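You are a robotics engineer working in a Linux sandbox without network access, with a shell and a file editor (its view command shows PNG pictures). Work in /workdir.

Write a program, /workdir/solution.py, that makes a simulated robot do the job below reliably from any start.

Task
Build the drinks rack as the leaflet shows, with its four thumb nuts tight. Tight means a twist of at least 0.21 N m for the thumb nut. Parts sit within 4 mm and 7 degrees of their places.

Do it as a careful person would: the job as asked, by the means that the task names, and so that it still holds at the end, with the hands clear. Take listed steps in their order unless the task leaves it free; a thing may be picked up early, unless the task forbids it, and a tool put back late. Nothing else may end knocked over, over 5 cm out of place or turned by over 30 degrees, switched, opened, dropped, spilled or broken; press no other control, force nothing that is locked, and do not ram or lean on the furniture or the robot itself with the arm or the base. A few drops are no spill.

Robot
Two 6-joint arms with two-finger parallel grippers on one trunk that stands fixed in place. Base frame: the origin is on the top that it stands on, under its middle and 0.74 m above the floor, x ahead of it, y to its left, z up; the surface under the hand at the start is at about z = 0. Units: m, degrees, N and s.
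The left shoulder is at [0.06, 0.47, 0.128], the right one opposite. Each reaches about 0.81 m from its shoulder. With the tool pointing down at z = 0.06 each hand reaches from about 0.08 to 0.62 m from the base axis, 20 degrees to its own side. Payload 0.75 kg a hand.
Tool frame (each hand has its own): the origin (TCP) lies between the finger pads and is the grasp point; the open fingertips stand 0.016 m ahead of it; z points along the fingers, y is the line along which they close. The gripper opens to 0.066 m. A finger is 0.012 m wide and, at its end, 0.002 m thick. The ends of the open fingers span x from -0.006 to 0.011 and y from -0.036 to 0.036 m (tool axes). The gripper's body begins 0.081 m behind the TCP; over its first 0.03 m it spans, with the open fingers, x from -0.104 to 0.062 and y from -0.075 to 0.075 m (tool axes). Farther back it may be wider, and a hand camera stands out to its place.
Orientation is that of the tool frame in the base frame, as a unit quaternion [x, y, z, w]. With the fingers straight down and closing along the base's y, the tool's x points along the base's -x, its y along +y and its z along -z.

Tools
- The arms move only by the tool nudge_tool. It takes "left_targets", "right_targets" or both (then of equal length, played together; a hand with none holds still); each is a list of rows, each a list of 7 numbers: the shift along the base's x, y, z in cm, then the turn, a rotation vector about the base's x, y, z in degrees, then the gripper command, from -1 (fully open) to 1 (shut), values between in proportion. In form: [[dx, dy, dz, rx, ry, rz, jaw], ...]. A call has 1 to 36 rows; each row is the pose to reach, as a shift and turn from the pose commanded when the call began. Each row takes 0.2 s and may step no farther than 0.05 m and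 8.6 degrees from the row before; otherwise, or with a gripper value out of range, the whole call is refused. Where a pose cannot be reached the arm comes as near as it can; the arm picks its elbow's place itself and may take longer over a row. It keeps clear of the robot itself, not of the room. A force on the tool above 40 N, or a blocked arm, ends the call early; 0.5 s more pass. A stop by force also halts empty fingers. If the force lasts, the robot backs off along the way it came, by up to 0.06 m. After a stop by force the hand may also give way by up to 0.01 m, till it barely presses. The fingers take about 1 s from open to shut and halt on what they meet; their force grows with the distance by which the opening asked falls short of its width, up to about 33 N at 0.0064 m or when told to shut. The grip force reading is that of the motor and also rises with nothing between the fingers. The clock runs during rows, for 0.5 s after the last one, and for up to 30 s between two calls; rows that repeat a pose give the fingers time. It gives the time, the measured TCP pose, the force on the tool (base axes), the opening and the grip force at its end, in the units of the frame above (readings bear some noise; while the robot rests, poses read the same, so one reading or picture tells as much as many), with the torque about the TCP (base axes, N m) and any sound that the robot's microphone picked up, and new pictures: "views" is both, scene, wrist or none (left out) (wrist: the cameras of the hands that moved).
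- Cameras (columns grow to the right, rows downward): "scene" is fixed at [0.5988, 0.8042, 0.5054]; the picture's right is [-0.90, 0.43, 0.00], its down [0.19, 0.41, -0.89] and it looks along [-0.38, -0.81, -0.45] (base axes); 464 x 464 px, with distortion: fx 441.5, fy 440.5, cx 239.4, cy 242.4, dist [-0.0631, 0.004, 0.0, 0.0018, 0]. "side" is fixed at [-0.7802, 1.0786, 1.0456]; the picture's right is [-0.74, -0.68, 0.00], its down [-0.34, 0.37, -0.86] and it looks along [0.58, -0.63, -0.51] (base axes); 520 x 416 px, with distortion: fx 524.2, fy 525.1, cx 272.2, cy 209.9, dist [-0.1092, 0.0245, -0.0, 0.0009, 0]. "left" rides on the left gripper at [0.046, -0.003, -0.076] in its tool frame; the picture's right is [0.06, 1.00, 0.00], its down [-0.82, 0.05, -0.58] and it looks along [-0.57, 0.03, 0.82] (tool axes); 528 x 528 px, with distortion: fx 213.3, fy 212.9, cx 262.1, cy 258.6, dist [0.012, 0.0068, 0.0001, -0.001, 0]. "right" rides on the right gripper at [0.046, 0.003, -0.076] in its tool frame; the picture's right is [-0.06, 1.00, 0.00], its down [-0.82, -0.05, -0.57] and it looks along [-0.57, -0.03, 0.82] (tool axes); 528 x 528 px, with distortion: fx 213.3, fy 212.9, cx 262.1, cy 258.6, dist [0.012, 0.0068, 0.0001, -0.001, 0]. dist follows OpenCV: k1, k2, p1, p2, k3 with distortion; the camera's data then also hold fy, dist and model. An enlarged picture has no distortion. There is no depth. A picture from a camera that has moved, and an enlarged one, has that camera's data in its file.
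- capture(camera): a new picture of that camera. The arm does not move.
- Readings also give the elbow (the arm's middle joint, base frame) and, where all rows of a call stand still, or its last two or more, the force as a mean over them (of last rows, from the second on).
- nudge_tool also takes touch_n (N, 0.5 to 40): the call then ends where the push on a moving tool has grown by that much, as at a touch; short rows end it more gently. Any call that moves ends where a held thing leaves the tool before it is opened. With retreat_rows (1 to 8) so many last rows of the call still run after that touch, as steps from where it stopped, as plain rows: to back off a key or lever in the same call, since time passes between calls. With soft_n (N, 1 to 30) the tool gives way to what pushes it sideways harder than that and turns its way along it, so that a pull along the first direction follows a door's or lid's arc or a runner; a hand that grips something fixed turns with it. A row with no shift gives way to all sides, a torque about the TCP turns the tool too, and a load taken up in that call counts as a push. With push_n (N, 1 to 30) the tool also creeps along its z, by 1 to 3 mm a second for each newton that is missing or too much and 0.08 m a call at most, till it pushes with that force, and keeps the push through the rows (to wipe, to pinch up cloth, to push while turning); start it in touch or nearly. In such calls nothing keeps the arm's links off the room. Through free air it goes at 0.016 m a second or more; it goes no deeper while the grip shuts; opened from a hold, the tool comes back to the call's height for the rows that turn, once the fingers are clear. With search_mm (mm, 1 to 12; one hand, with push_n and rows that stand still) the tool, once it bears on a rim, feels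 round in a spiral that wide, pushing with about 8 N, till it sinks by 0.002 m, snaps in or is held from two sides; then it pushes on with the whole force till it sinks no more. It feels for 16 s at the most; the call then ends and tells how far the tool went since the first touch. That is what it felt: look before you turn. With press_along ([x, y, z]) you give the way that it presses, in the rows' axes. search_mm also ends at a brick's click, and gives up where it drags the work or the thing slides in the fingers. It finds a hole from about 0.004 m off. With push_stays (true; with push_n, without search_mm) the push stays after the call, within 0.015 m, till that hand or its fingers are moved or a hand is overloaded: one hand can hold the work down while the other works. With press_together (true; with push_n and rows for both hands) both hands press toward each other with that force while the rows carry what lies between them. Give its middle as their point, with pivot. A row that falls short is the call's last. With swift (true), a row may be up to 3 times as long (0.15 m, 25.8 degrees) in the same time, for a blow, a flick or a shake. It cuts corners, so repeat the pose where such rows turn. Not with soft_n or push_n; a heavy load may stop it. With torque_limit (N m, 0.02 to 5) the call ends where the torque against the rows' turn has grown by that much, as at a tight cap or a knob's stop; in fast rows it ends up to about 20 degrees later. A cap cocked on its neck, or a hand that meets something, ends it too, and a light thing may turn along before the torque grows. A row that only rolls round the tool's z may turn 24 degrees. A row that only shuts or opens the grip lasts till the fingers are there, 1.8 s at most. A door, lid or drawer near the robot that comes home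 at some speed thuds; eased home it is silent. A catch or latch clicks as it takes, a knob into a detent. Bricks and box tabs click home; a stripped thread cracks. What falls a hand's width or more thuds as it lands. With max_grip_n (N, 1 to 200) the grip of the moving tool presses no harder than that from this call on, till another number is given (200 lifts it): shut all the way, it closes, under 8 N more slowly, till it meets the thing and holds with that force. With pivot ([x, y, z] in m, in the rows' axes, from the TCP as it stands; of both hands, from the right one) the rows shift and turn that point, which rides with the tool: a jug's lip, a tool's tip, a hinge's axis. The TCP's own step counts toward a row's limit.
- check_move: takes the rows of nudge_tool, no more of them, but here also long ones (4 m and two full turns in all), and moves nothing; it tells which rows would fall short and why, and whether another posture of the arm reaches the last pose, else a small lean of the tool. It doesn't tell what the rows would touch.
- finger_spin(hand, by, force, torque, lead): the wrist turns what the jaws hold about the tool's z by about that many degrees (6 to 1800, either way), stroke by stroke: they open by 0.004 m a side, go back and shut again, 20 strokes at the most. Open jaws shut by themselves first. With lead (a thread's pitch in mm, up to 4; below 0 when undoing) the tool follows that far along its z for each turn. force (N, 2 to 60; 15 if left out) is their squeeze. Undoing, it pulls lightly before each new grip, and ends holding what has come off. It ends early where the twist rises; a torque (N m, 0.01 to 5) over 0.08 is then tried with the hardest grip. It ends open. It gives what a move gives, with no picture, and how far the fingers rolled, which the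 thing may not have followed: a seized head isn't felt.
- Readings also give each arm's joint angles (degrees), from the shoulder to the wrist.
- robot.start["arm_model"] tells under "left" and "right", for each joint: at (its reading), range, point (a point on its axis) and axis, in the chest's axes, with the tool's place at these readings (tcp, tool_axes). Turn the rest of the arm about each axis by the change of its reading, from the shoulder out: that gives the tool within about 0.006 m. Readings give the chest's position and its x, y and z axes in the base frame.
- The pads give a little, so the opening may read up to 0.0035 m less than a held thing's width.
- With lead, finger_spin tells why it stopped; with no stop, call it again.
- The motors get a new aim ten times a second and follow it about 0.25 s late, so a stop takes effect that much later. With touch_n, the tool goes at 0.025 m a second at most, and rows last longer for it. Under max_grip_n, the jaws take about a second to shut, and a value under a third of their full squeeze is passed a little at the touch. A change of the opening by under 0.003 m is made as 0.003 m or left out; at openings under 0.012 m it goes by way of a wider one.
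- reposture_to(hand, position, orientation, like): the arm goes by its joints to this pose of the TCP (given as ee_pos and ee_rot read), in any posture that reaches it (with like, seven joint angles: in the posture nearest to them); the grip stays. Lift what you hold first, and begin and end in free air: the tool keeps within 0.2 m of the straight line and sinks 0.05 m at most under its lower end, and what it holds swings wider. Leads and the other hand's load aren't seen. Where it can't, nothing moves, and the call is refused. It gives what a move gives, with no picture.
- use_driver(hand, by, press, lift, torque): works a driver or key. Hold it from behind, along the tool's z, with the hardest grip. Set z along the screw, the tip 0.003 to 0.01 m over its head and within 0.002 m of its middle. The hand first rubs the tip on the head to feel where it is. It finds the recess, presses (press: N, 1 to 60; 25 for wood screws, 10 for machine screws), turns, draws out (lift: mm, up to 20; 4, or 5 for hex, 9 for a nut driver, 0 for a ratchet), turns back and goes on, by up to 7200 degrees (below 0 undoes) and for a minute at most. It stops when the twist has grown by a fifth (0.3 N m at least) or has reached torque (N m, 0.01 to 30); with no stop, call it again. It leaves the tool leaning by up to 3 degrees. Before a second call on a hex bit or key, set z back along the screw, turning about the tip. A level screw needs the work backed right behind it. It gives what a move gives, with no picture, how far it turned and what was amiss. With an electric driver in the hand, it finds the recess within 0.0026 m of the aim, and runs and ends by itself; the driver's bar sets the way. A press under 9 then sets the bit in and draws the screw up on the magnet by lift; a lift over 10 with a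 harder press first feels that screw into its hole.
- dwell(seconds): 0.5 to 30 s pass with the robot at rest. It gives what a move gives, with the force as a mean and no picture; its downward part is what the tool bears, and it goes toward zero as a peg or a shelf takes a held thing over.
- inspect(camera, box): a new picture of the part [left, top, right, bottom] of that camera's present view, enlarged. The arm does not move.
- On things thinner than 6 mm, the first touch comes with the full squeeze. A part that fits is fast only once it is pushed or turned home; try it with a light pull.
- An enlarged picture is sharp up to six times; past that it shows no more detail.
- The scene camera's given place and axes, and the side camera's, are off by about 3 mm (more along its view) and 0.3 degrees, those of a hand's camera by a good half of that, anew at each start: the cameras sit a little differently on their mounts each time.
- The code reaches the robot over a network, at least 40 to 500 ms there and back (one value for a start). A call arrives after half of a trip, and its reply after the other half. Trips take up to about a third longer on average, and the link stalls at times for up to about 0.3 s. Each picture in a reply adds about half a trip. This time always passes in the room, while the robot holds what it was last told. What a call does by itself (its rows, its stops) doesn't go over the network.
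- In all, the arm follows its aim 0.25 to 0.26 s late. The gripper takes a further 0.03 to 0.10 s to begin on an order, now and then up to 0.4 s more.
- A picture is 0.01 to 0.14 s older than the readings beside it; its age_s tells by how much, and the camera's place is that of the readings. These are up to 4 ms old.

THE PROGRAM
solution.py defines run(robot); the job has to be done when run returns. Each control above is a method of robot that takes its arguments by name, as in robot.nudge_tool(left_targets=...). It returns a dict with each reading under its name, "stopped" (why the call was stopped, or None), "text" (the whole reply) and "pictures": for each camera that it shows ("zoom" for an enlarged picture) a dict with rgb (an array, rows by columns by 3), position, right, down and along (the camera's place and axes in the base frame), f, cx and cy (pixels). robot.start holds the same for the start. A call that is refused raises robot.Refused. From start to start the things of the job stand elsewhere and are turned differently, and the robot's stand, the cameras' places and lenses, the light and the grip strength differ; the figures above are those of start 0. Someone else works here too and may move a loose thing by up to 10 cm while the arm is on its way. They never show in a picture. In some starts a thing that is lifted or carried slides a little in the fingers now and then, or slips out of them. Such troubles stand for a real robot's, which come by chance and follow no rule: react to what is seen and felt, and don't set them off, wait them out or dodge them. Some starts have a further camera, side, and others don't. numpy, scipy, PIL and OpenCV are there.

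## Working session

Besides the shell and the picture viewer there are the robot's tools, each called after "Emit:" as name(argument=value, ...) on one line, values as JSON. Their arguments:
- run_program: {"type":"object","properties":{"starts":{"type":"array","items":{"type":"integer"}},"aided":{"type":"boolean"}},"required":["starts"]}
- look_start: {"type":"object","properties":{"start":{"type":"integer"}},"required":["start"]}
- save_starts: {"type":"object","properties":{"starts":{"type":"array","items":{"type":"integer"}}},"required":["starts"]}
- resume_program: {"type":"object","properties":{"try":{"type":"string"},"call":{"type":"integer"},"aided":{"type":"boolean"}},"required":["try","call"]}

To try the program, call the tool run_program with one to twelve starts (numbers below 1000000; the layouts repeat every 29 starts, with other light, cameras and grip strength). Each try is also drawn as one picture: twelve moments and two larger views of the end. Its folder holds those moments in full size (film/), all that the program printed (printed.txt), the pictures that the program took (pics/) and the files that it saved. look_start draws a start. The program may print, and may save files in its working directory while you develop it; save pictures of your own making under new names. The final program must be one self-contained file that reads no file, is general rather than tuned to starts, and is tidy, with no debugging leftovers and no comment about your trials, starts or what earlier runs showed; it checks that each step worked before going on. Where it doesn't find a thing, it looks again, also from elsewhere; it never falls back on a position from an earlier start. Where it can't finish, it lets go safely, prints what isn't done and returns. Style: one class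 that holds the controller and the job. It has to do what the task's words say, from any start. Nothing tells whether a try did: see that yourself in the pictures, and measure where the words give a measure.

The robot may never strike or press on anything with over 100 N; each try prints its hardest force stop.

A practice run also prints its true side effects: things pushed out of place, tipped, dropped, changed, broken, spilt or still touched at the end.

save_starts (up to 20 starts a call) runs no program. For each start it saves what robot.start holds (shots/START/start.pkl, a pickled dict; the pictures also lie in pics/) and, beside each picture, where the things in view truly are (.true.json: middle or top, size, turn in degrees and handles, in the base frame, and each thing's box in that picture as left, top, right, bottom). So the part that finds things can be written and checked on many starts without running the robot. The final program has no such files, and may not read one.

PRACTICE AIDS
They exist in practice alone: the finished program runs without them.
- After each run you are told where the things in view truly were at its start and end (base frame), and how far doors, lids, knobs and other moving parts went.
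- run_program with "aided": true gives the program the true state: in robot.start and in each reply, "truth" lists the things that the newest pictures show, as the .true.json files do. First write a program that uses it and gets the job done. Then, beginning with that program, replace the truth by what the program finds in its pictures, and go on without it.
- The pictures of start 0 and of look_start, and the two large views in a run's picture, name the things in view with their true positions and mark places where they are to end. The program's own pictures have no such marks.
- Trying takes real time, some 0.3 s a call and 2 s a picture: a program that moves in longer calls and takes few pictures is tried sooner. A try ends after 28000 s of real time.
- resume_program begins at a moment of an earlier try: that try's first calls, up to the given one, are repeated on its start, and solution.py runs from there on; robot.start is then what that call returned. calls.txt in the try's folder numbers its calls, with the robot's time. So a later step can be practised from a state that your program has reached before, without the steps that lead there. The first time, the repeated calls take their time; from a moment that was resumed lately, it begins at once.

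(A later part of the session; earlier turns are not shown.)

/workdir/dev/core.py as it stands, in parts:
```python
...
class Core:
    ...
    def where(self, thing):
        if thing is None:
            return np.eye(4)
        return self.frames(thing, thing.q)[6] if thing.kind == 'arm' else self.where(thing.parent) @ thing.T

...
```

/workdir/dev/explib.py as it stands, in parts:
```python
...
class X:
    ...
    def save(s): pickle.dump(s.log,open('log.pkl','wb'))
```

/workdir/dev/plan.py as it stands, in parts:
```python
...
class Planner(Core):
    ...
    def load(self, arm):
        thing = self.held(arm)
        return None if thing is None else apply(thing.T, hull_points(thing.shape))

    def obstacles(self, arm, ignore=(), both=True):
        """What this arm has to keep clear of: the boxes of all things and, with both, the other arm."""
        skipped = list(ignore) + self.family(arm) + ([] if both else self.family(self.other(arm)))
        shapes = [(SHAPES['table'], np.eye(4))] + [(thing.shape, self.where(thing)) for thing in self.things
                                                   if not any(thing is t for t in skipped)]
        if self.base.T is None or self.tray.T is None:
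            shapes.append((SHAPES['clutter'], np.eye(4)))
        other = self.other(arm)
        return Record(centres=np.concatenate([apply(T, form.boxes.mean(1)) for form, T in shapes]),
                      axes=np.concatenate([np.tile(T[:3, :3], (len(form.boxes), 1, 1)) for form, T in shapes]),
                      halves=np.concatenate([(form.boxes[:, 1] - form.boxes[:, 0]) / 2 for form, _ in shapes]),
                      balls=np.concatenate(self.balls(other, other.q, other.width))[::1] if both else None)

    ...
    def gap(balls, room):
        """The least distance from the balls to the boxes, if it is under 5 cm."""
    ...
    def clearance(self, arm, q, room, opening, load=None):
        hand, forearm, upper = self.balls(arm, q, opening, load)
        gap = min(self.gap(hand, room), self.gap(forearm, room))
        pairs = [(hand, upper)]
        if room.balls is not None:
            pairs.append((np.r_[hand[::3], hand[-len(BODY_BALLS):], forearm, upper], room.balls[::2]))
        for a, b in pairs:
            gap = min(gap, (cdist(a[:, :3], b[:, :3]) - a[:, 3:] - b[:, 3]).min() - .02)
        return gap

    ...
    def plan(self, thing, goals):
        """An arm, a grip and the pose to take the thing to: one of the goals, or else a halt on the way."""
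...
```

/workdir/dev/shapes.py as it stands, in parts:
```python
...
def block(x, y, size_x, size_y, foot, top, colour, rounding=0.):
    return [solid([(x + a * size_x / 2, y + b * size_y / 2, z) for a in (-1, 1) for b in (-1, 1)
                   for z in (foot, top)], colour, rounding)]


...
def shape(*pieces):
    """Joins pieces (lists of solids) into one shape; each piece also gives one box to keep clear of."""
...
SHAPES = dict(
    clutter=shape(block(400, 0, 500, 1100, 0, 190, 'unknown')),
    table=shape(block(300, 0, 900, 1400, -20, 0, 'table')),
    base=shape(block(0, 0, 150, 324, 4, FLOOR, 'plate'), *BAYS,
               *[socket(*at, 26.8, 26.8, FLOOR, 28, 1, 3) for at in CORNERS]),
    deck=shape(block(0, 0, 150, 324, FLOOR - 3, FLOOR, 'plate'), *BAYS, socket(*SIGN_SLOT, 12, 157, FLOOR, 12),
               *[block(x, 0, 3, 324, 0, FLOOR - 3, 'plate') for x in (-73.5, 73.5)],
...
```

```bash
cd /workdir; cat dev/skills.py dev/job.py dev/devlog.py; cat dev/brief.sh
```

```text
from search import *
U = np.array([1000] * 3 + [1 / DEG] * 3)

IN_HAND = np.array([3 * MM, .5 * MM, 4 * MM, 1 * DEG, 5 * DEG, 1.5 * DEG])
# Tool poses from which the left hand (and, mirrored, the right) looks over the table: place, yaw and tilt.
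LOOKOUTS = (((.34, .38, .32), 0, 0), ((.29, .14, .30), -30, 5), ((.36, .12, .26), -90, 10), ((.20, .10, .30), -70, 0),
            ((.24, .24, .30), -160, -5), ((.22, .28, .32), 0, -10), ((.44, .30, .27), -10, 5), ((.34, .44, .30), 70, 0))
SIGHT = spin(1, -14 * DEG)[:, 2]
TIGHT = .3


class Skills(Search):
    def travel(self, arm, q):
        """Takes the arm to the posture q through free air."""
        if arm.lost or arm.aim is None:
            self.reposture(arm, arm.q)
        corners = None if q is None else self.route(arm, q)
        if corners is None:
            raise RuntimeError('there is no clear way')
        path, step = [arm.q], .04 if self.held(arm) is None else .028
        for corner in corners:
            path += self.between(path[-1], corner, step)
        if not self.follow(arm, path[1:-1] + [q + share * (path[-2] - q) for share in (.4, .12, 0)]):
            raise RuntimeError('the arm was stopped on its way')

    def park(self, arm):
        q = self.posture(arm, pose(arm.shoulder + (.24, -.03 * np.sign(arm.shoulder[1]), .19), pointing(0, 0)))
        if np.abs(q - arm.q).max() > .1:
            self.travel(arm, q)

    def glide(self, arm, T, step=.008, **options):
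        """Takes the tool straight to T, or leaned as little as it takes to get there."""
        T = self.eased(arm, T)
        path = None if T is None else self.line(arm, self.where(arm), T, step)
        if path is None:
            raise RuntimeError('a place is out of reach')
        return self.follow(arm, path, **options)

    def miss(self, arm, T, point):
        """How far a point (in the tool's frame) and the tool's axes are from where they are with the tool at T."""
        now = self.where(arm)
        return np.r_[apply(now, point) - apply(T, point), turn_of(now @ inverse(T))]

    def settle(self, arm, T, point, within=.7 * MM, turned=.8 * DEG, tries=4):
        for _ in range(tries):
            self.glide(arm, T)
            miss = self.miss(arm, T, point)
            self.log('  settle', miss * U)
            if np.linalg.norm(miss[:3] * [1, 1, .5]) < within and np.linalg.norm(miss[3:]) < turned:
                break

    def set_fingers(self, arm, opening):
        arm.opening = float(np.clip(opening, 0, FULL_OPEN))
        self.follow(arm, [arm.q] * 6, free=False)

    # ------------------------------------------------------------ looking

    def go_and_see(self, arm, target, distance, tilts=(0, 20, 40)):
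        """Takes a free hand to where its camera has the best sight of a thing or of some points."""
        centre = (target if isinstance(target, np.ndarray) else self.corners(target)).mean(0)
        room, choices = self.obstacles(arm), []
        for yaw, tilt, away in product(range(0, 360, 30), tilts, (distance, distance * 1.25)):
            axes = pointing(yaw * DEG, tilt * DEG)
            T = pose(centre - axes @ (away * SIGHT + arm.mount[:3, 3]), axes)
            q = self.posture(arm, T, 3 * DEG)
            if q is not None and self.clearance(arm, q, room, FULL_OPEN) > .02:
                choices.append((self.seen(arm, self.camera(arm, T), target) - away - .02 * np.abs(q - arm.q).sum(), q))
        if choices:
            arm.opening = FULL_OPEN
            self.travel(arm, max(choices, key=lambda choice: choice[0])[1])
        return bool(choices)

    def nearest_arm(self, point):
        return self.left if point[1] > 0 else self.right

    def survey(self, wanted, thorough=False):
        """Looks from one place after another, until the wanted things are known."""
        def found():
            return all(thing.T is not None for thing in wanted)

        for thing, distance in product(wanted, (.24, .34)):
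            if thing.T is None and thing.last is not None:
                arm = self.nearest_arm(thing.last)
                ring = np.array([thing.last * [1, 1, 0] + spin(2, a) @ (.07, 0, .01) for a in np.arange(8) * np.pi / 4])
                self.park(self.other(arm))
                if self.go_and_see(arm, ring, distance):
                    self.look_round(arm)
        for jitter, arm in product((0, 1), self.arms):
            side = np.sign(arm.shoulder[1])
            for k, (place, yaw, tilt) in enumerate(LOOKOUTS):
                if found() and not (thorough and not jitter and k < 5):
                    break
                T = pose(np.multiply(place, (1, side, 1)), pointing((side * yaw + 35 * jitter) * DEG, tilt * DEG))
                q = self.posture(arm, T)
                self.park(self.other(arm))
                if q is not None and self.clearance(arm, q, self.obstacles(arm), FULL_OPEN) > .015:
                    arm.opening = FULL_OPEN
                    self.travel(arm, q)
                    self.look_round(arm)
        if not found():
            raise RuntimeError('not found: ' + ', '.join(thing.kind for thing in wanted if thing.T is None))

    def gauge(self, arm, thing):
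        """Measures how a thing sits in the fingers, where it may have slid down."""
        self.believe(thing, thing.T, IN_HAND, arm, pose(PAD))
        down = -self.where(arm)[2, :3] * [1, 0, 1]
        slid = [pose(down * length) @ thing.T for length in ((.007, .014, .021) if thing.kind not in ('nut', 'deck') else ())]
        good = self.measure(self.photograph(arm, self.corners(thing), .02), thing, slid)
        self.log('check', thing)
        self.log('  in hand', good, untwist(thing.T @ arm.grip.T, PAD) * U)
        return good

    # ------------------------------------------------------------ handling

    def locate(self, arm, thing):
        """Measures a thing that is about to be taken; drops it from what is known if it isn't there."""
        view = self.photograph(arm, self.corners(thing), .03)
        if thing.parent is not None:
            self.measure(view, thing.parent, count=40)
        if not self.measure(view, thing):
            self.lose(thing)
            raise RuntimeError(f'the {thing.kind} is not where it was')
        self.log('check', thing)

    def pick(self, arm, thing, grip):
        T, room = self.where(thing) @ grip.T, self.obstacles(arm, both=False)
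        arm.opening, arm.grip = FULL_OPEN, grip
        for back in ((-15, 0, -70), (0, 0, -70), (15, 0, -60), (0, 0, -45), (0, 0, -30)):
            above = self.eased(arm, T @ pose(np.array(back) * MM))
            q = None if above is None else self.posture(arm, above)
            if q is not None and self.clearance(arm, q, room, FULL_OPEN) > 4 * MM:
                break
        self.travel(arm, q)
        self.believe(thing, thing.T, doubts(2.5, .2, .3, 4) if thing.parent is None else doubts(.6, .2, .5, .5),
                     thing.parent)
        self.locate(arm, thing)
        T = self.where(thing) @ grip.T
        arm.opening = self.fits(arm, T, grip, self.obstacles(arm, [thing], both=False)) or grip.width + .01
        self.settle(arm, T @ pose((0, 0, -.025)), PAD, within=2 * MM, turned=2 * DEG, tries=2)
        self.settle(arm, T, PAD, within=1 * MM, tries=3)
        self.set_fingers(arm, 0)
        self.log('  gripped', arm.width, arm.squeeze, self.miss(arm, T, PAD) * U)
        if not self.holds(arm):
            raise RuntimeError(f'the fingers missed the {thing.kind}')
        off = untwist(inverse(self.where(arm)) @ T, PAD) * [1, 0, 1, 0, 1, 0]
        thing.origin = thing.parent, thing.T
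        self.believe(thing, twist(off, PAD) @ inverse(grip.T), IN_HAND / 3, arm, pose(PAD))
        self.glide(arm, raised(T, DEPTH[thing.kind]), .006, free=False)
        self.glide(arm, raised(T, DEPTH[thing.kind] + .025), .012)
        self.gauge(arm, thing)

    def let_go(self, arm, thing, parent, slot):
        self.believe(thing, slot, doubts(1, 1, 1.5, 1.5), parent)
        self.set_fingers(arm, arm.grip.width + .012)
        self.glide(arm, self.where(arm) @ pose((0, 0, -.03)), free=False)
        self.glide(arm, self.where(arm) @ pose((0, 0, -.035)), .015, free=False)

    def put(self, arm, thing, parent, slot):
        depth = DEPTH[thing.kind]

        def tool(height):
            return raised(self.where(parent) @ slot, height) @ inverse(thing.T)

        def short():
            return self.miss(arm, tool(0), thing.T[:3, 3])[2]

        hover = self.eased(arm, tool(depth + .028))
        self.travel(arm, None if hover is None else self.posture(arm, hover))
        for attempt in range(4):
            if parent is not None:
                near = apply(self.where(parent) @ slot, np.array(list(product((-.07, .07), (-.07, .07), (0,)))))
                self.measure(self.photograph(arm, near), parent, count=40)
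            self.gauge(arm, thing)
            if thing is self.deck and parent is not None:
                self.observe(self.other(arm), thing)
            fine = (.3 if thing is self.deck else 1) * DEG
            self.settle(arm, tool(depth + .004), thing.T[:3, 3], turned=fine, tries=1 if parent is None else 4)
            if thing is self.deck and parent is not None:
                self.observe(self.other(arm), thing)
                self.settle(arm, tool(depth + .003), thing.T[:3, 3], turned=fine)
            if thing.kind == 'nut' and parent is not None:
                return self.screw(arm, thing, tool)
            self.glide(arm, tool(max(depth - .007, 0)), .004, free=False)
            self.log('  entered', self.miss(arm, tool(0), thing.T[:3, 3]) * U, self.reply[arm.name + '_ft_force'])
            if short() < depth - .003:
                self.glide(arm, tool(0), .005, push=-4 * UP)
                self.log('  seated', self.miss(arm, tool(0), thing.T[:3, 3]) * U, self.reply[arm.name + '_ft_force'])
                if short() < .002:
                    break
            self.gauge(arm, thing)
            if short() < .003:
                break
            self.glide(arm, tool(depth + .02), free=False)
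        else:
            raise RuntimeError(f'the {thing.kind} does not go in')
        self.let_go(arm, thing, parent, slot)
        good = self.measure(self.photograph(arm, self.corners(thing), .02), thing)
        self.log('check', thing)
        self.log('  placed', good, untwist(inverse(slot) @ thing.T) * U)

    def observe(self, arm, thing):
        """The free hand's camera measures the held deck against the rack."""
        studs = apply(self.where(self.base), np.array([(*at, z) for at in CORNERS for z in (60, 175)]) * MM)
        if self.seen(arm, self.camera(arm), studs) < .5:
            self.go_and_see(arm, studs, .3, (20, 35, 50, 65))
        view = self.photograph(arm, np.r_[studs, self.corners(self.base)])
        self.measure(view, self.base, count=100)
        for post in self.things:
            if post.kind == 'post':
                self.measure(view, post)
        self.measure(view, thing, count=100)
        self.log('check', thing)

    def screw(self, arm, thing, tool):
        raise NotImplementedError
from skills import *


class Job(Skills):
    def __init__(self, robot):
        super().__init__(robot)
        self.furnish()
        self.base, self.deck, self.tray, self.leaflet = map(self.new_thing, ('base', 'deck', 'tray', 'leaflet'))
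        for kind, places in (('divider', TRAY_DIVIDERS), ('post', TRAY_POSTS), ('sign', [(0, 0)])):
            for at in places:
                self.new_thing(kind, pose(np.r_[at, 8] * MM), doubts(.5, .1, .3, .5), self.tray)
        for kind in TAG_COLOURS + ('nut',) * 4:
            self.new_thing(kind)
        base, deck = self.base, self.deck
        steps = ([(kind, base, (*at, FLOOR)) for kind, at in zip(TAG_COLOURS[:3], TAG_SLOTS)]
                 + [('divider', base, (*at, FLOOR)) for at in DIVIDER_SLOTS]
                 + [('post', base, (*at, FLOOR)) for at in CORNERS]
                 + [('deck', base, (0, 0, 153))]
                 + [('nut', deck, (*at, FLOOR)) for at in CORNERS]
                 + [('sign', deck, (*SIGN_SLOT, FLOOR))]
                 + [('divider', deck, (*at, FLOOR)) for at in DIVIDER_SLOTS]
                 + [(kind, deck, (*at, FLOOR)) for kind, at in zip(TAG_COLOURS[3:], TAG_SLOTS)])
        self.steps = [Record(kind=kind, parent=parent, slot=pose(np.array(at) * MM), thing=None)
                      for kind, parent, at in steps]

    def take_stock(self):
        self.survey(self.everything, thorough=True)

    def goals(self, step):
        turns = TURNS.get(step.kind, 2)
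        return [self.where(step.parent) @ step.slot @ pose(axes=spin(2, 2 * np.pi * k / turns)) for k in range(turns)]

    def move(self, thing, plan, parent):
        self.log('PLAN', thing.kind, plan.arm.name, 'tilt', plan.grip.tilt, plan.grip.width, round(plan.cost, 1), plan.halt, thing.T[:3, 3] * 1000, plan.place[:3, 3] * 1000)
        slot = inverse(self.where(parent)) @ plan.place
        self.park(self.other(plan.arm))
        self.pick(plan.arm, thing, plan.grip)
        self.put(plan.arm, thing, parent, slot)

    def carry_out(self, step):
        spare = [thing for thing in self.everything if thing.kind == step.kind and not thing.done]
        self.survey(spare)
        plans = [(self.plan(thing, self.goals(step)), thing) for thing in spare]
        plans = [(plan, thing) for plan, thing in plans if plan is not None]
        if not plans:
            raise RuntimeError(f'the {step.kind} is out of reach')
        plan, thing = min(plans, key=lambda entry: entry[0].cost)
        self.move(thing, plan, None if plan.halt else step.parent)
        if not plan.halt:
            thing.done, step.thing = True, thing
"""Development logging mix-in."""
from core import *
import pickle,time,os
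from PIL import Image
np.set_printoptions(precision=2,suppress=True,linewidth=200)
U=np.array([1000]*3+[1/DEG]*3)
def draw(view,*edges):
    im=(255*(view.rgb/255.)**.7).astype(np.uint8).copy()
    for e in edges:
        for k,u in enumerate(getattr(e,'at',e.pixels)):
            ok=hasattr(e,'found') and e.found[k]
            cv2.circle(im,tuple(np.round(u*16).astype(int).tolist()),14,(0,255,0) if ok else (255,0,0),-1,cv2.LINE_AA,4)
    return im
class Log:
    out=None; npic=0; save_fits=True
    def say(s,*a):
        if s.out is None: s.out=open('out.txt','w',buffering=1)
        print(f"{s.reply['time_s']:6.1f} #{getattr(s.robot,'calls',0)}",*a,file=s.out)
    def log(s,what,*a):
        if what=='measure':
            view,thing,fit=a
            if not hasattr(view,'n'): s.npic+=1; view.n=s.npic; view.edges=[]
            view.edges.append(fit.edge)
            if fit.count>=12:
                s.say(f'  pic{view.n}',view.arm.name,thing.kind,f'score {fit.score:.2f} n {fit.count} surprise {fit.surprise:.1f}',fit.step*U,'' if fit.good else 'REJECT')
            if getattr(s,'keep_fits',0): pickle.dump(fit.args,open(f'fit{view.n:03d}_{thing.kind}.pkl','wb'))
            if s.save_fits: Image.fromarray(draw(view,*view.edges)).save(f'fit{view.n:03d}.jpg',quality=88)
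        elif what=='reply':
            arm,r=a
            extra=[l for l in r['text'].split('\n') if not l.startswith(('time_s','left_','right_','chest','left joints','right joints'))]
            if r['stopped'] or extra: s.say('  REPLY',arm.name,r['stopped'],extra)
            th=s.held(arm) if hasattr(s,'held') else None
            if th is not None and getattr(s,'watch',0):
                tr=[t for t in s.robot.r.inspect(camera=arm.name,box=[100,20,428,348]).get('truth',[]) if th.kind in t['name']]; s.robot.calls+=1
                T=s.where(arm); c=apply(s.where(th),(th.shape.low+th.shape.high)/2)
                if tr:
                    t=min(tr,key=lambda t:np.linalg.norm(np.array(t['centre'])-c)); s.say('     true in hand',apply(inverse(T),t['centre'])*1000,'tilt',t['tilt'],'w',arm.width,'z',round(t['centre'][2]*1000))
        elif what=='check':
            th=a[0]; T=s.where(th); c=apply(T,(th.shape.low+th.shape.high)/2)
            tr=[t for t in getattr(s.robot,'truth',[]) if th.kind in t['name']]
            if tr:
                t=min(tr,key=lambda t:np.linalg.norm(np.array(t['centre'])-c))
                s.say('  TRUTH',th.kind,'est-true',(c-t['centre'])*1000,'yaw',round((np.degrees(np.arctan2(T[1,0],T[0,0]))-t['yaw']+45)%90-45,1),'tilt',round(np.degrees(np.arccos(min(1,T[2,2]))),1),t.get('tilt'))
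        elif what=='trail':
            arm,q,d=a
            if getattr(s,'verbose',0): s.say('  trail',arm.name,untwist(links(arm.q)[6]@inverse(links(q)[6]),links(q)[6][:3,3])*U,d,arm.trail[:,1]/DEG)
        else: s.say(what,*a)

class Spy:
    """Passes calls on to the robot and keeps the newest truth."""
    def __init__(s,robot): s.r=robot; s.start=robot.start; s.Refused=robot.Refused; s.truth=robot.start.get('truth',[]); s.calls=0
    def __getattr__(s,name):
        f=getattr(s.r,name)
        def call(**k):
            r=f(**k); s.calls+=1
            if name=='inspect' and 'truth' in r: s.truth=r['truth']
            return r
        return call
def _save(s):
    n=s.robot.calls+getattr(s,'offset',0); s.say('SAVED',n)
    pickle.dump({k:v for k,v in vars(s).items() if k not in('robot','out','grips')}|{'reply':{k:v for k,v in s.reply.items() if k!='pictures'}},open(f'state{n}.pkl','wb'))
def _load(s,path):
    vars(s).update(pickle.load(open(path,'rb'))); s.offset=int(path.split('state')[-1][:-4])
    for t in s.everything: t.shape=SHAPES[t.kind]
Log.save=_save; Log.restore=_load
#!/bin/bash
grep -E "PLAN|GONE|placed|REPLY|Error|TROUBLE|SCREW|in hand False" $1/out.txt | grep -v "None \['[a-z]* joints allow[^']*'\]$" | cut -c1-${2:-170}
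```

```bash
cd /workdir; cat dev/sim.py; ls runs | tail -30; ls runs/018_start3 | head -50; cat shots/0/pics/000_side.json; ls shots/0 shots/0/pics
```

```text
"""Ideal kinematic stand-in, for smoke tests."""
import os; os.environ['OMP_NUM_THREADS']='1'
import sys,pickle,traceback
from devlog import *
import fake, job
from job import *
class Sim:
    class Refused(Exception): pass
    def __init__(s,k,nuts=((.23,.39),(.34,.42),(.15,.15),(.61,.23))):
        s.start=pickle.load(open(f'/workdir/shots/{k}/start.pkl','rb')); s.w=w=Planner(s); w.furnish()
        fake.populate(w,[t for t in fake.truth(k) if 'nut' not in t['name']])
        for p in nuts: w.new_thing('nut',pose((*p,0)))
        s.cmd={a.name:w.where(a) for a in w.arms}; s.t=0; s.hook=None
    def reply(s,stopped=None,text=''):
        r=dict(time_s=s.t,stopped=stopped,text=text)
        for a in s.w.arms:
            T=s.w.where(a); n=a.name
            r|={n+'_ee_pos':T[:3,3].tolist(),n+'_ee_rot':Rotation.from_matrix(T[:3,:3]).as_quat().tolist(),n+'_gripper_width':a.width,n+'_finger_force':0.,n+'_ft_force':[0,0,0],n+'_ft_torque':[0,0,0]}
        return r
    def goto(s,a,T):
        q=joints_for(pose(-a.shoulder)@T); s.cmd[a.name]=T
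        if q is None: return False
        a.q=q; return True
    def jaw(s,a,width):
        w=s.w; th=w.held(a); T=w.where(a)
        if th is not None and width>a.width+.001:
            P=w.where(th); th.parent=None
            if P[2,2]>.98:
                z=min((0,.008,.018,.153,.171),key=lambda z:abs(z-P[2,3])); P=pose((P[0,3],P[1,3],z),spin(2,np.arctan2(P[1,0],P[0,0])))
            th.T=P; th=None
        if th is None:
            if width<a.width:
                for t in w.things:
                    if t.kind in DEPTH:
                        R=inverse(w.where(t))@T; p=apply(R,PAD)
                        for lo,hi in t.shape.boxes:
                            e=abs(R[:3,1])@(hi-lo) if t.kind!='nut' else .029
                            if (p>lo-.003).all() and (p<hi+.003).all() and width<e<a.width+.002 and abs(R[:3,1]).max()>(.95 if t.kind!='nut' else 0):
                                t.T=inverse(T)@w.where(t); t.parent=a; a.width=e-.0011; return
            a.width=width
    def nudge_tool(s,views,left_targets=None,right_targets=None,**k):
        a=s.w.left if left_targets else s.w.right; rows=left_targets or right_targets; T0=s.cmd[a.name]; ok=True
        assert len(rows)<=36
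        for r in rows:
            ok&=s.goto(a,pose(T0[:3,3]+np.array(r[:3])/100,turn(np.array(r[3:6])*DEG)@T0[:3,:3])); s.jaw(a,.033*(1-r[6])); s.t+=.2
            if s.hook and s.hook(a): return s.reply('left the tool')
        return s.reply(text='' if ok else 'out of reach')
    def reposture_to(s,hand,position,orientation,like):
        s.goto(getattr(s.w,hand),pose(position,Rotation.from_quat(orientation).as_matrix())); return s.reply()
    def dwell(s,seconds): return s.reply()
    def finger_spin(s,hand,**k):
        a=getattr(s.w,hand); th=s.w.held(a)
        if th is not None: s.goto(a,raised(s.w.where(a),.171-s.w.where(th)[2,3]))
        s.jaw(a,.037); return s.reply(text='the twist rose to 0.30 N m')
    def inspect(s,camera,box):
        w=s.w; a=getattr(w,camera); k=528/(box[2]-box[0]); f=a.lens.f*k; c=(a.lens.centre+.5-box[:2])*k-.5; C=w.camera(a)
        n=352; u=(np.dstack(np.meshgrid(np.arange(n),np.arange(n))).reshape(-1,2)+.5)*528/n-.5
        d,col,who=cast(w.scene(a),rays(Record(f=f,centre=c),u),C[2,:3]); col[np.isnan(col[:,0])]=40; col[who<0]=140
        return dict(pictures=dict(zoom=dict(rgb=cv2.resize(col.reshape(n,n,3).astype(np.uint8),(528,528)),position=C[:3,3],right=C[:3,0],down=C[:3,1],along=C[:3,2],f=f,cx=c[0],cy=c[1])))
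class X(Log,Job):
    save_fits=False
def make(k,**kw):
    os.makedirs(f'/workdir/tmp/sim{k}',exist_ok=True); os.chdir(f'/workdir/tmp/sim{k}'); r=Sim(k,**kw); s=X(Spy(r))
    for a in s.arms: a.trail*=0
    return r,s
if __name__=='__main__':
    r,s=make(int(sys.argv[1])); t0=time.time()
    s.take_stock(); print('stock',time.time()-t0)
    for step in s.steps[:10]:
        for _ in range(3):
            if step.thing is None: s.carry_out(step)
    print(time.time()-t0)
010_start0
010_start10
010_start3
011_start0
011_start5
012_start0
013_start0
013_start2
014_start0
015_start0
016_start0
016_start1
016_start10
016_start11
016_start2
016_start3
016_start4
016_start5
016_start6
016_start7
016_start8
016_start9
017_start0
017_start3
017_start7
017_start9
018_start0
018_start3
018_start7
018_start9
calls.txt
film
film.png
fit001.jpg
fit002.jpg
fit003.jpg
fit004.jpg
fit005.jpg
fit006.jpg
fit007.jpg
fit008.jpg
fit009.jpg
fit010.jpg
fit011.jpg
fit012.jpg
fit013.jpg
fit014.jpg
fit015.jpg
fit016.jpg
fit017.jpg
fit018.jpg
fit019.jpg
fit020.jpg
fit021.jpg
fit022.jpg
fit023.jpg
fit024.jpg
fit025.jpg
fit026.jpg
fit027.jpg
fit028.jpg
fit029.jpg
fit030.jpg
fit031.jpg
fit032.jpg
fit033.jpg
fit034.jpg
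fit035.jpg
fit036.jpg
fit037.jpg
fit038.jpg
fit039.jpg
fit040.jpg
fit041.jpg
fit042.jpg
fit043.jpg
fit044.jpg
fit045.jpg
fit046.jpg
fit047.jpg
{"position": [-0.7802, 1.0786, 1.0456], "right": [-0.7351, -0.678, 0.0], "down": [-0.344, 0.373, -0.8617], "along": [0.5842, -0.6334, -0.5075], "f": 524.2, "cx": 272.2, "cy": 209.9, "fy": 525.1, "dist": [-0.1092, 0.0245, -0.0, 0.0009, 0], "model": "radial", "age_s": 0.088}shots/0:
pics
start.pkl

shots/0/pics:
000_left.json
000_left.png
000_left.true.json
000_right.json
000_right.png
000_right.true.json
000_scene.json
000_scene.png
000_scene.true.json
000_side.json
000_side.png
000_side.true.json
```

View /workdir/start0/pics/000_side.png

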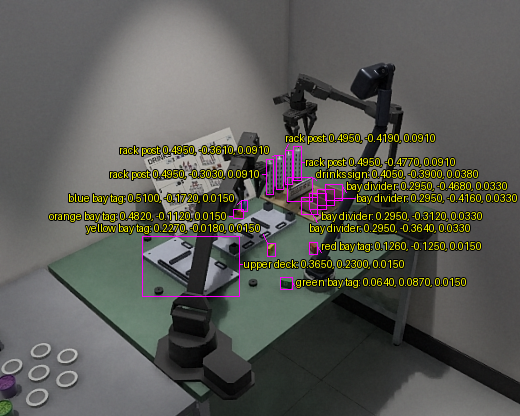

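View /workdir/start0/pics/000_scene.png

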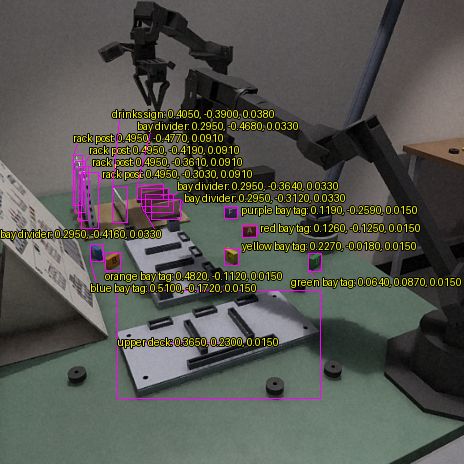

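```bash
cd /workdir; cat > tmp/wall.py <<'E'
import sys; sys.path.insert(0,'dev')
import json,numpy as np,cv2,os
from PIL import Image
def proj(j,P):
    P=np.array(P,float)-j['position']; c=np.c_[P@j['right'],P@j['down'],P@j['along']]
    K=np.array([[j['f'],0,j['cx']],[0,j['fy'],j['cy']],[0,0,1]])
    return cv2.projectPoints(c,np.zeros(3),np.zeros(3),K,np.array(j['dist'],float))[0][:,0]
ims=[]
for k in range(29):
    if not os.path.exists(f'shots/{k}/pics/000_side.json'): continue
    j=json.load(open(f'shots/{k}/pics/000_side.json')); im=np.array(Image.open(f'shots/{k}/pics/000_side.png').convert('RGB'))
    im=(255*(im/255.)**.6).astype(np.uint8); im=cv2.resize(im,None,fx=2,fy=2)
    for y,c in ((-.60,(255,0,0)),(-.65,(0,255,0)),(-.70,(0,0,255))):
        for u in proj(j,[(x,y,-.74) for x in np.arange(-.7,.1,.03)]): cv2.circle(im,tuple((2*u+.5).astype(int).tolist()),1,c,-1)
    for x,c in ((.65,(255,0,0)),(.70,(0,255,0)),(.75,(0,0,255))):
        for u in proj(j,[(x,y,0) for y in np.arange(-.6,.7,.03)]+[(x,-.63,z) for z in np.arange(0,1,.03)]): cv2.circle(im,tuple((2*u+.5).astype(int).tolist()),1,c,-1)
    for u in proj(j,[(x,y,0) for x in np.arange(-.1,.7,.03) for y in (-.6,.6)]): cv2.circle(im,tuple((2*u+.5).astype(int).tolist()),1,(255,255,0),-1)
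    ims.append(im); print(k,j['position'])
Image.fromarray(np.hstack([ims[0],ims[3]])).save('tmp/t.png')
E
python3 tmp/wall.py
```

```text
0 [-0.7802, 1.0786, 1.0456]
1 [-0.4232, 0.8871, 1.4195]
2 [-0.1598, 0.8936, 1.0932]
3 [-0.5115, 1.0799, 1.3906]
4 [-0.1825, 0.6659, 1.2113]
5 [-0.1184, 0.7719, 1.1334]
6 [-0.5312, 1.1867, 1.1912]
7 [-0.104, 0.6507, 0.9202]
8 [-0.1212, -0.4026, 0.9994]
9 [0.3902, 0.6966, 0.9377]
10 [-0.0664, -0.2238, 1.4866]
11 [-0.2558, -0.452, 0.9294]
12 [-0.4926, 0.757, 1.5137]
13 [-0.133, 0.8682, 1.1665]
14 [0.6236, 0.6907, 0.7721]
15 [-0.442, 0.718, 1.5871]
16 [0.5426, 1.3464, 1.2393]
17 [-0.1794, 0.8687, 1.0889]
18 [-0.305, 0.6022, 0.7276]
19 [-0.0693, 0.802, 1.1312]
20 [-0.7689, 1.0733, 1.1281]
21 [-1.0011, 1.6743, 0.9941]
22 [-0.5075, 0.8599, 1.5073]
23 [-0.369, 0.7546, 1.5839]
24 [-0.202, -0.5129, 0.9826]
25 [0.0552, 0.5567, 1.0102]
26 [-0.5537, 2.0102, 0.5517]
27 [-0.7884, 1.1525, 1.0486]
28 [-0.4361, 1.0286, 1.4498]
```

View /workdir/tmp/t.png

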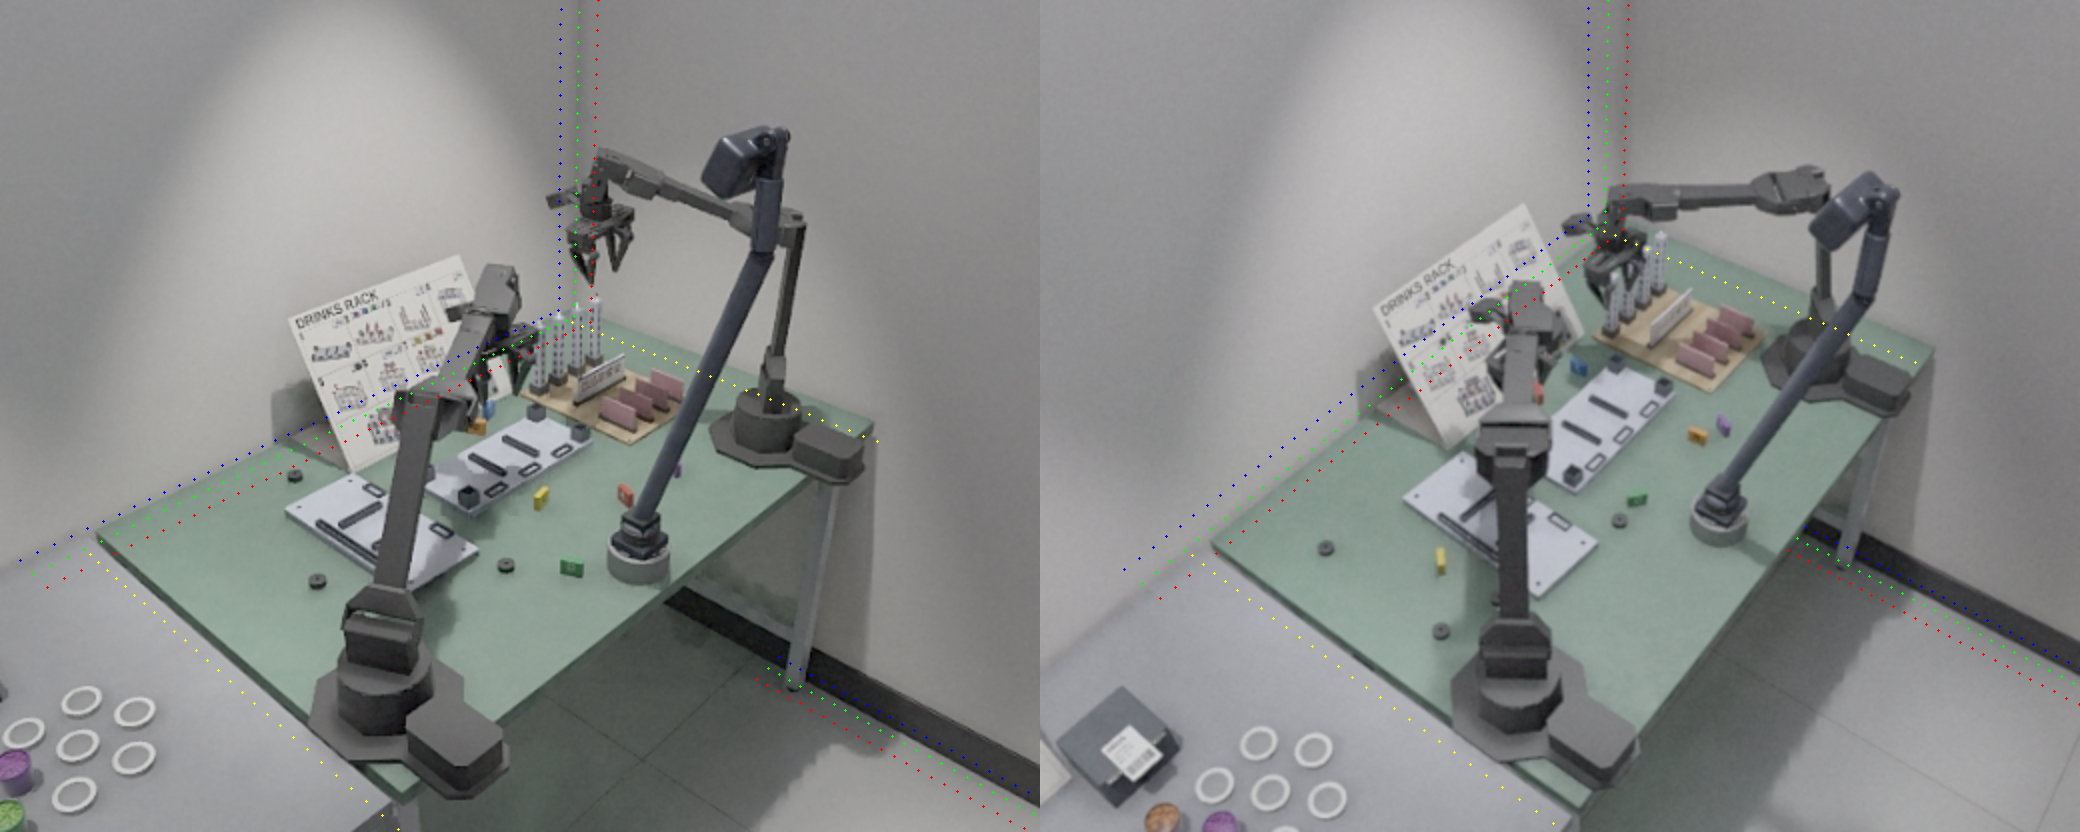

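```bash
cd /workdir; tail -25 runs/018_start7/out.txt | cut -c1-420; tail -25 runs/018_start9/out.txt | cut -c1-420; ls runs/018_start7/film runs/018_start9/film; tail -3 runs/018_start9/calls.txt | cut -c1-1500
```

```text
 199.3 #103   pic41 right purple score 0.94 n 143 surprise 1.0 [ 0.25  0.35 -1.29  2.16  0.21  0.62] 
 199.3 #103   pic41 right purple score 0.95 n 142 surprise 2.2 [ 0.26  4.34 -6.97  2.19  0.25  0.62] 
 199.3 #103   pic41 right purple score 0.81 n 140 surprise 3.2 [  0.26   7.16 -10.88  -0.25   0.33   0.72] 
 199.3 #103   pic41 right purple score 0.89 n 142 surprise 5.2 [  0.27  12.14 -17.87   2.38   0.25   0.58] 
 199.3 #103   TRUTH purple est-true [3.58 5.28 1.02] yaw 0.6 tilt 2.0 0
 199.3 #103   in hand True [-0.05  0.15 -1.43 -0.66  2.04  0.38]
 201.4 #104   REPLY right stopped in row 3 (right hand): the arm was blocked (upper arm on something outside); the commanded pose is now the measured one ['the right upper arm leant on something, up to 39 N', 'hardest press of base, trunk or arm so far: 38 N', 'stops so far: 1', 'stopped in row 3 (right hand): the arm was blocked (upper arm on something outside); the commanded pose is now the measured one']
 203.1 #105 Traceback (most recent call last):
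  File "solution.py", line 13, in run
    if step.thing is None: s.carry_out(step)
                           ~~~~~~~~~~~^^^^^^
  File "/workdir/dev/job.py", line 48, in carry_out
    self.move(thing, plan, None if plan.halt else step.parent)
    ~~~~~~~~~^^^^^^^^^^^^^^^^^^^^^^^^^^^^^^^^^^^^^^^^^^^^^^^^^
  File "/workdir/dev/job.py", line 38, in move
    self.put(plan.arm, thing, parent, slot)
    ~~~~~~~~^^^^^^^^^^^^^^^^^^^^^^^^^^^^^^^
  File "/workdir/dev/skills.py", line 168, in put
    self.travel(arm, None if hover is None else self.posture(arm, hover))
    ~~~~~~~~~~~^^^^^^^^^^^^^^^^^^^^^^^^^^^^^^^^^^^^^^^^^^^^^^^^^^^^^^^^^^
  File "/workdir/dev/skills.py", line 24, in travel
    raise RuntimeError('the arm was stopped on its way')
RuntimeError: the arm was stopped on its way

 203.1 #105 SAVED 105
 263.6 #170   in hand True [-0.89 -0.66  2.67  1.6   0.56 -0.12]
 268.7 #174   pic59 right divider score 0.96 n 121 surprise 1.2 [ 0.32 -0.35 -1.48 -0.75  0.09 -0.32] 
 268.7 #174   TRUTH divider est-true [-7.58  5.25  0.83] yaw 0.7 tilt 0.8 0
 268.7 #174   placed True [-0.58  0.13  0.76 -0.19 -0.78  0.29]
 268.7 #174 SAVED 174
 268.7 #174 PLAN post right tilt 50 0.02 4.6 False [ 90. -87.   8.] [408.12 135.39  18.07]
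 277.1 #175   REPLY right stopped in row 35 (right hand): the arm was blocked; the commanded pose is now the measured one ['the right forearm leant on something, up to 20 N', 'stops so far: 1', 'stopped in row 35 (right hand): the arm was blocked; the commanded pose is now the measured one']
 278.7 #176 Traceback (most recent call last):
  File "solution.py", line 13, in run
    if step.thing is None: s.carry_out(step)
                           ~~~~~~~~~~~^^^^^^
  File "/workdir/dev/job.py", line 48, in carry_out
    self.move(thing, plan, None if plan.halt else step.parent)
    ~~~~~~~~~^^^^^^^^^^^^^^^^^^^^^^^^^^^^^^^^^^^^^^^^^^^^^^^^^
  File "/workdir/dev/job.py", line 37, in move
    self.pick(plan.arm, thing, plan.grip)
    ~~~~~~~~~^^^^^^^^^^^^^^^^^^^^^^^^^^^^
  File "/workdir/dev/skills.py", line 133, in pick
    self.travel(arm, q)
    ~~~~~~~~~~~^^^^^^^^
  File "/workdir/dev/skills.py", line 24, in travel
    raise RuntimeError('the arm was stopped on its way')
RuntimeError: the arm was stopped on its way

 278.7 #176 SAVED 176
runs/018_start7/film:
00_0s.png
01_15s.png
02_36s.png
03_49s.png
04_63s.png
05_82s.png
06_100s.png
07_118s.png
08_135s.png
09_153s.png
10_183s.png
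11_203s.png

runs/018_start9/film:
00_0s.png
01_19s.png
02_41s.png
03_62s.png
04_86s.png
05_105s.png
06_117s.png
07_143s.png
08_172s.png
09_207s.png
10_245s.png
11_279s.png
174 268.9 s inspect
175 277.1 s nudge_tool
176 278.7 s dwell
```

```bash
cd /workdir; sed -i 's/np.hstack(\[ims\[0\],ims\[3\]\])/np.hstack([ims[7],ims[9]])/' tmp/wall.py; python3 tmp/wall.py >/dev/null
```

```text
(no output)
```

View /workdir/tmp/t.png

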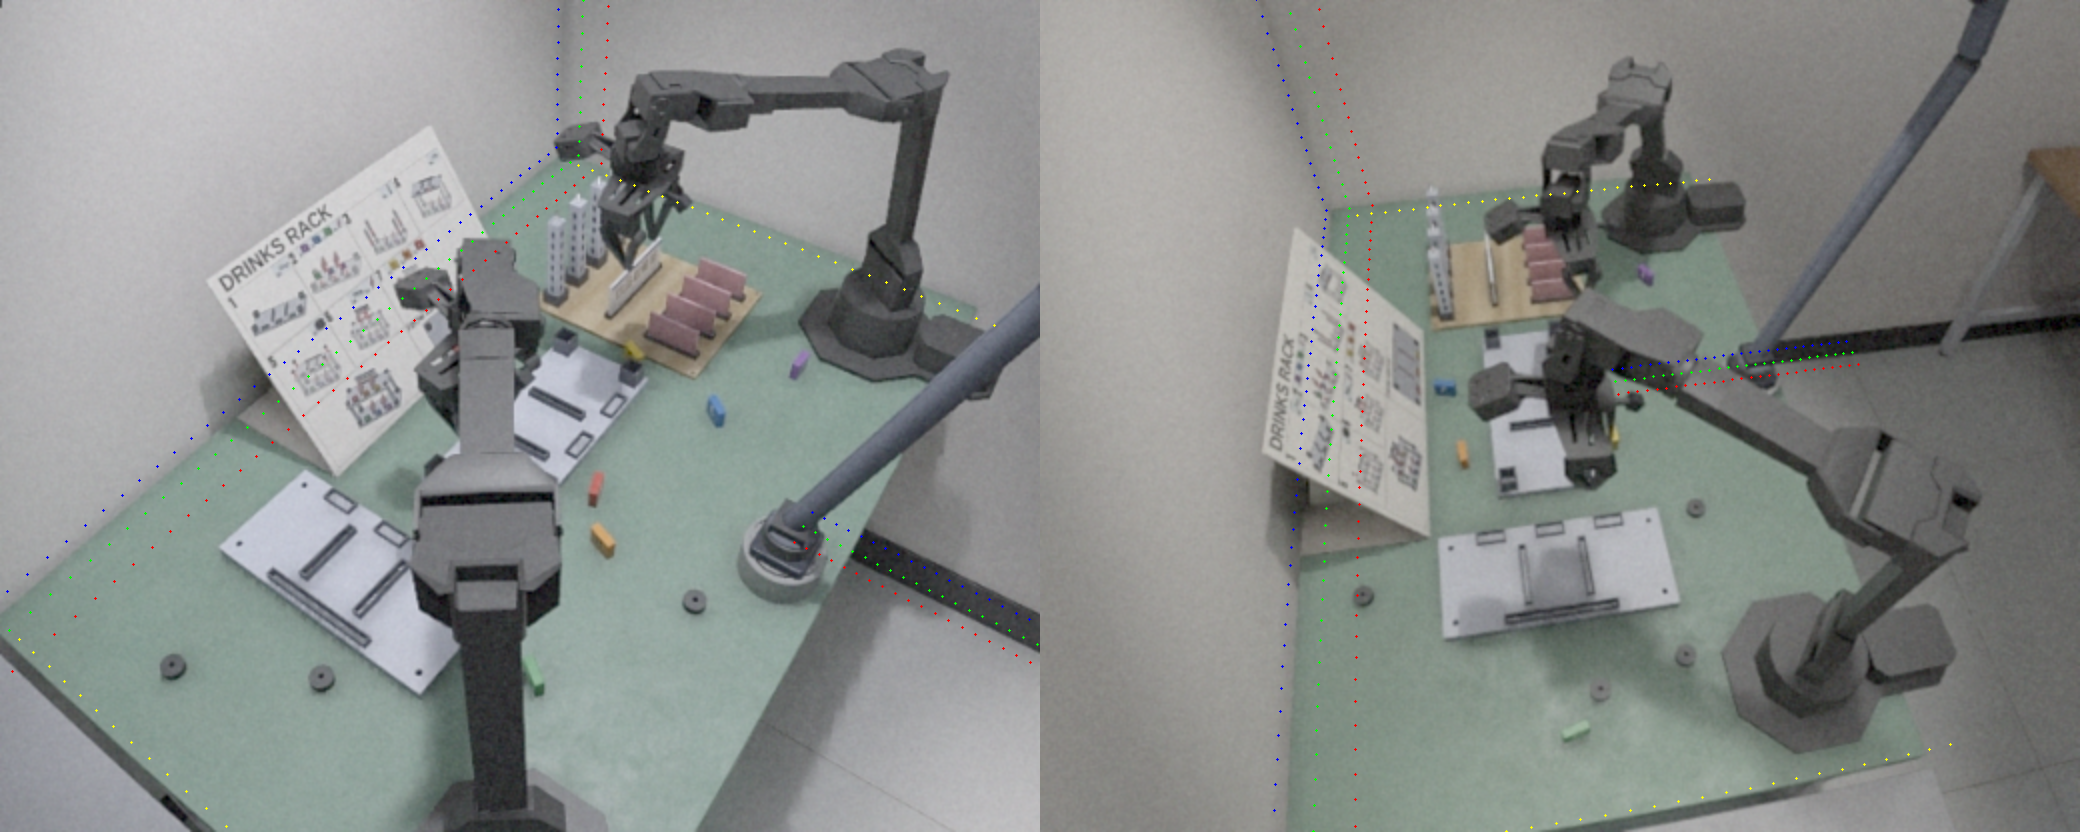

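```bash
cd /workdir; python3 - <<'E'
import re
p='dev/shapes.py'; s=open(p).read()
s=s.replace("""    table=shape(block(300, 0, 900, 1400, -20, 0, 'table')),
""","""    table=shape(block(300, 0, 900, 1400, -20, 0, 'table')),
    room=shape(block(300, -680, 1600, 100, 0, 900, 'unknown'), block(750, 0, 100, 1600, 0, 900, 'unknown'),
               block(400, 900, 700, 560, 0, 150, 'unknown')),
""")
open(p,'w').write(s)
p='dev/plan.py'; s=open(p).read()
s=s.replace("""        shapes = [(SHAPES['table'], np.eye(4))] + [(thing.shape, self.where(thing)) for thing in self.things
                                                   if not any(thing is t for t in skipped)]
""","""        shapes = [(SHAPES[kind], np.eye(4)) for kind in ('table', 'room')]
        shapes += [(thing.shape, self.where(thing)) for thing in self.things if not any(thing is t for t in skipped)]
""")
s=s.replace("gap = min(self.gap(hand, room), self.gap(forearm, room))","gap = min(self.gap(balls, room) for balls in (hand, forearm, upper[2:]))")
open(p,'w').write(s)
E
tail -42 runs/018_start3/out.txt | cut -c1-200; cat runs/018_start3/printed.txt | tail -5; ls runs/018_start3 | grep -v fit
```

```text
 493.6 #266   settle [-1.1  -0.92 -0.15 -0.19  0.04 -0.24]
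 494.6 #267   settle [-1.15 -0.26 -1.62  0.34  0.16  0.02]
 495.6 #268   settle [ 0.99 -0.7   1.2  -0.23 -0.1  -0.  ]
 499.6 #270   pic87 right base score 0.76 n 531 surprise 1.3 [ 0.65 -0.04  0.47  0.03  0.15 -0.05] 
 499.6 #270   pic87 right post score 0.89 n 229 surprise 0.8 [-0.01 -0.01  0.21 -0.01  0.12 -0.06] 
 499.6 #270   pic87 right post score 0.81 n 242 surprise 0.9 [-0.01 -0.08  0.24 -0.   -0.17 -0.08] 
 499.6 #270   pic87 right post score 0.95 n 59 surprise 1.2 [ 0.15 -0.53  0.03  0.07 -0.13 -0.03] 
 499.6 #270   pic87 right post score 0.85 n 60 surprise 0.4 [ 0.12 -0.16  0.05  0.02  0.12  0.03] 
 499.6 #270   TRUTH deck est-true [ 4.98 -1.39 -0.1 ] yaw -0.2 tilt 0.4 1
 501.7 #271   settle [ 0.01  0.41  0.68 -0.13  0.04  0.01]
 503.1 #272   entered [ 0.44 -1.07 13.25 -0.3  -0.19  0.14] [3.8, -8.3, -1.9]
 503.1 #273   pic88 left deck score 0.83 n 717 surprise 0.1 [ 0.06 -0.03 -0.09 -0.03 -0.02  0.09] 
 503.1 #273   TRUTH deck est-true [ 5.54 -1.21 -0.2 ] yaw -0.1 tilt 0.3 0
 503.1 #273   in hand True [-1.42  0.31  1.71 -1.08 -3.51 -0.03]
 505.3 #276   pic90 left deck score 0.84 n 718 surprise 0.0 [-0.   -0.02  0.01  0.    0.01  0.02] 
 505.3 #276   TRUTH deck est-true [ 5.77 -0.83 -0.1 ] yaw 0.5 tilt 0.2 0
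 505.3 #276   in hand True [-1.42  0.3   1.71 -1.1  -3.51 -0.02]
 505.3 #277   pic91 right base score 0.77 n 526 surprise 0.9 [-0.14  0.13  0.1   0.03  0.02 -0.01] 
 505.3 #277   pic91 right post score 0.89 n 218 surprise 0.8 [-0.06  0.12  0.16 -0.    0.07 -0.02] 
 505.3 #277   pic91 right post score 0.87 n 227 surprise 0.9 [-0.13  0.1   0.11  0.   -0.09 -0.04] 
 505.3 #277   pic91 right post score 1.00 n 59 surprise 0.6 [-0.04 -0.15  0.01  0.02 -0.15 -0.04] 
 505.3 #277   pic91 right post score 0.88 n 60 surprise 0.3 [ 0.01 -0.07  0.07  0.01  0.11  0.01] 
 505.3 #277   TRUTH deck est-true [ 5.76 -0.84 -0.1 ] yaw 0.5 tilt 0.2 0
 508.7 #278   settle [ 0.45 -0.71  0.7   0.08 -0.12  0.  ]
 509.8 #279   settle [ 0.45 -0.32  0.3   0.08 -0.12 -0.  ]
 509.8 #280   pic92 right base score 0.77 n 538 surprise 0.3 [-0.03  0.03 -0.01  0.01  0.02  0.01] 
 509.8 #280   pic92 right post score 0.87 n 234 surprise 0.3 [-0.01 -0.01  0.09  0.    0.03 -0.  ] 
 509.8 #280   pic92 right post score 0.84 n 244 surprise 0.7 [-0.11 -0.02  0.08  0.01 -0.05 -0.02] 
 509.8 #280   pic92 right post score 1.00 n 59 surprise 0.4 [ 0.   -0.1   0.04  0.01 -0.09 -0.01] 
 509.8 #280   pic92 right post score 0.90 n 60 surprise 0.3 [ 0.04 -0.06  0.07  0.01  0.12  0.02] 
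 509.8 #280   pic92 right deck score 0.00 n 17 surprise 0.0 [0. 0. 0. 0. 0. 0.] REJECT
 509.8 #280   TRUTH deck est-true [ 5.6  -0.95 -0.62] yaw -0.2 tilt 0.1 0
 511.8 #281   settle [ 0.59 -0.03  1.83 -0.09 -0.12  0.19]
 512.9 #282   settle [-0.25  0.69  0.16 -0.23 -0.12 -0.24]
 514.0 #283   settle [-0.92  0.82 -3.36  0.43  0.24 -0.07]
 515.2 #284   settle [-0.55 -0.97  3.98 -0.51  0.01 -0.03]
 516.9 #285   entered [-0.84 -0.17  8.74 -0.27  0.04 -0.22] [3.2, -9.6, -2.8]
 518.7 #286   seated [-0.03 -0.69  1.08 -0.35  0.06  0.04] [-0.5, 2.7, 7.5]
 523.9 #290   pic93 left deck score 0.82 n 909 surprise 0.7 [-0.12  0.42 -0.86  0.1  -0.07  0.04] 
 523.9 #290   TRUTH deck est-true [ 5.9  -0.57 -0.47] yaw -0.2 tilt 0.1 0
 523.9 #290   placed True [-0.28  0.05  0.45  0.05  0.09 -0.06]
 523.9 #290 SAVED 290
calls.txt
film
film.png
out.txt
pics
printed.txt
solution.py
state102.pkl
state121.pkl
state143.pkl
state161.pkl
state185.pkl
state205.pkl
state227.pkl
state247.pkl
state290.pkl
state49.pkl
state80.pkl
```

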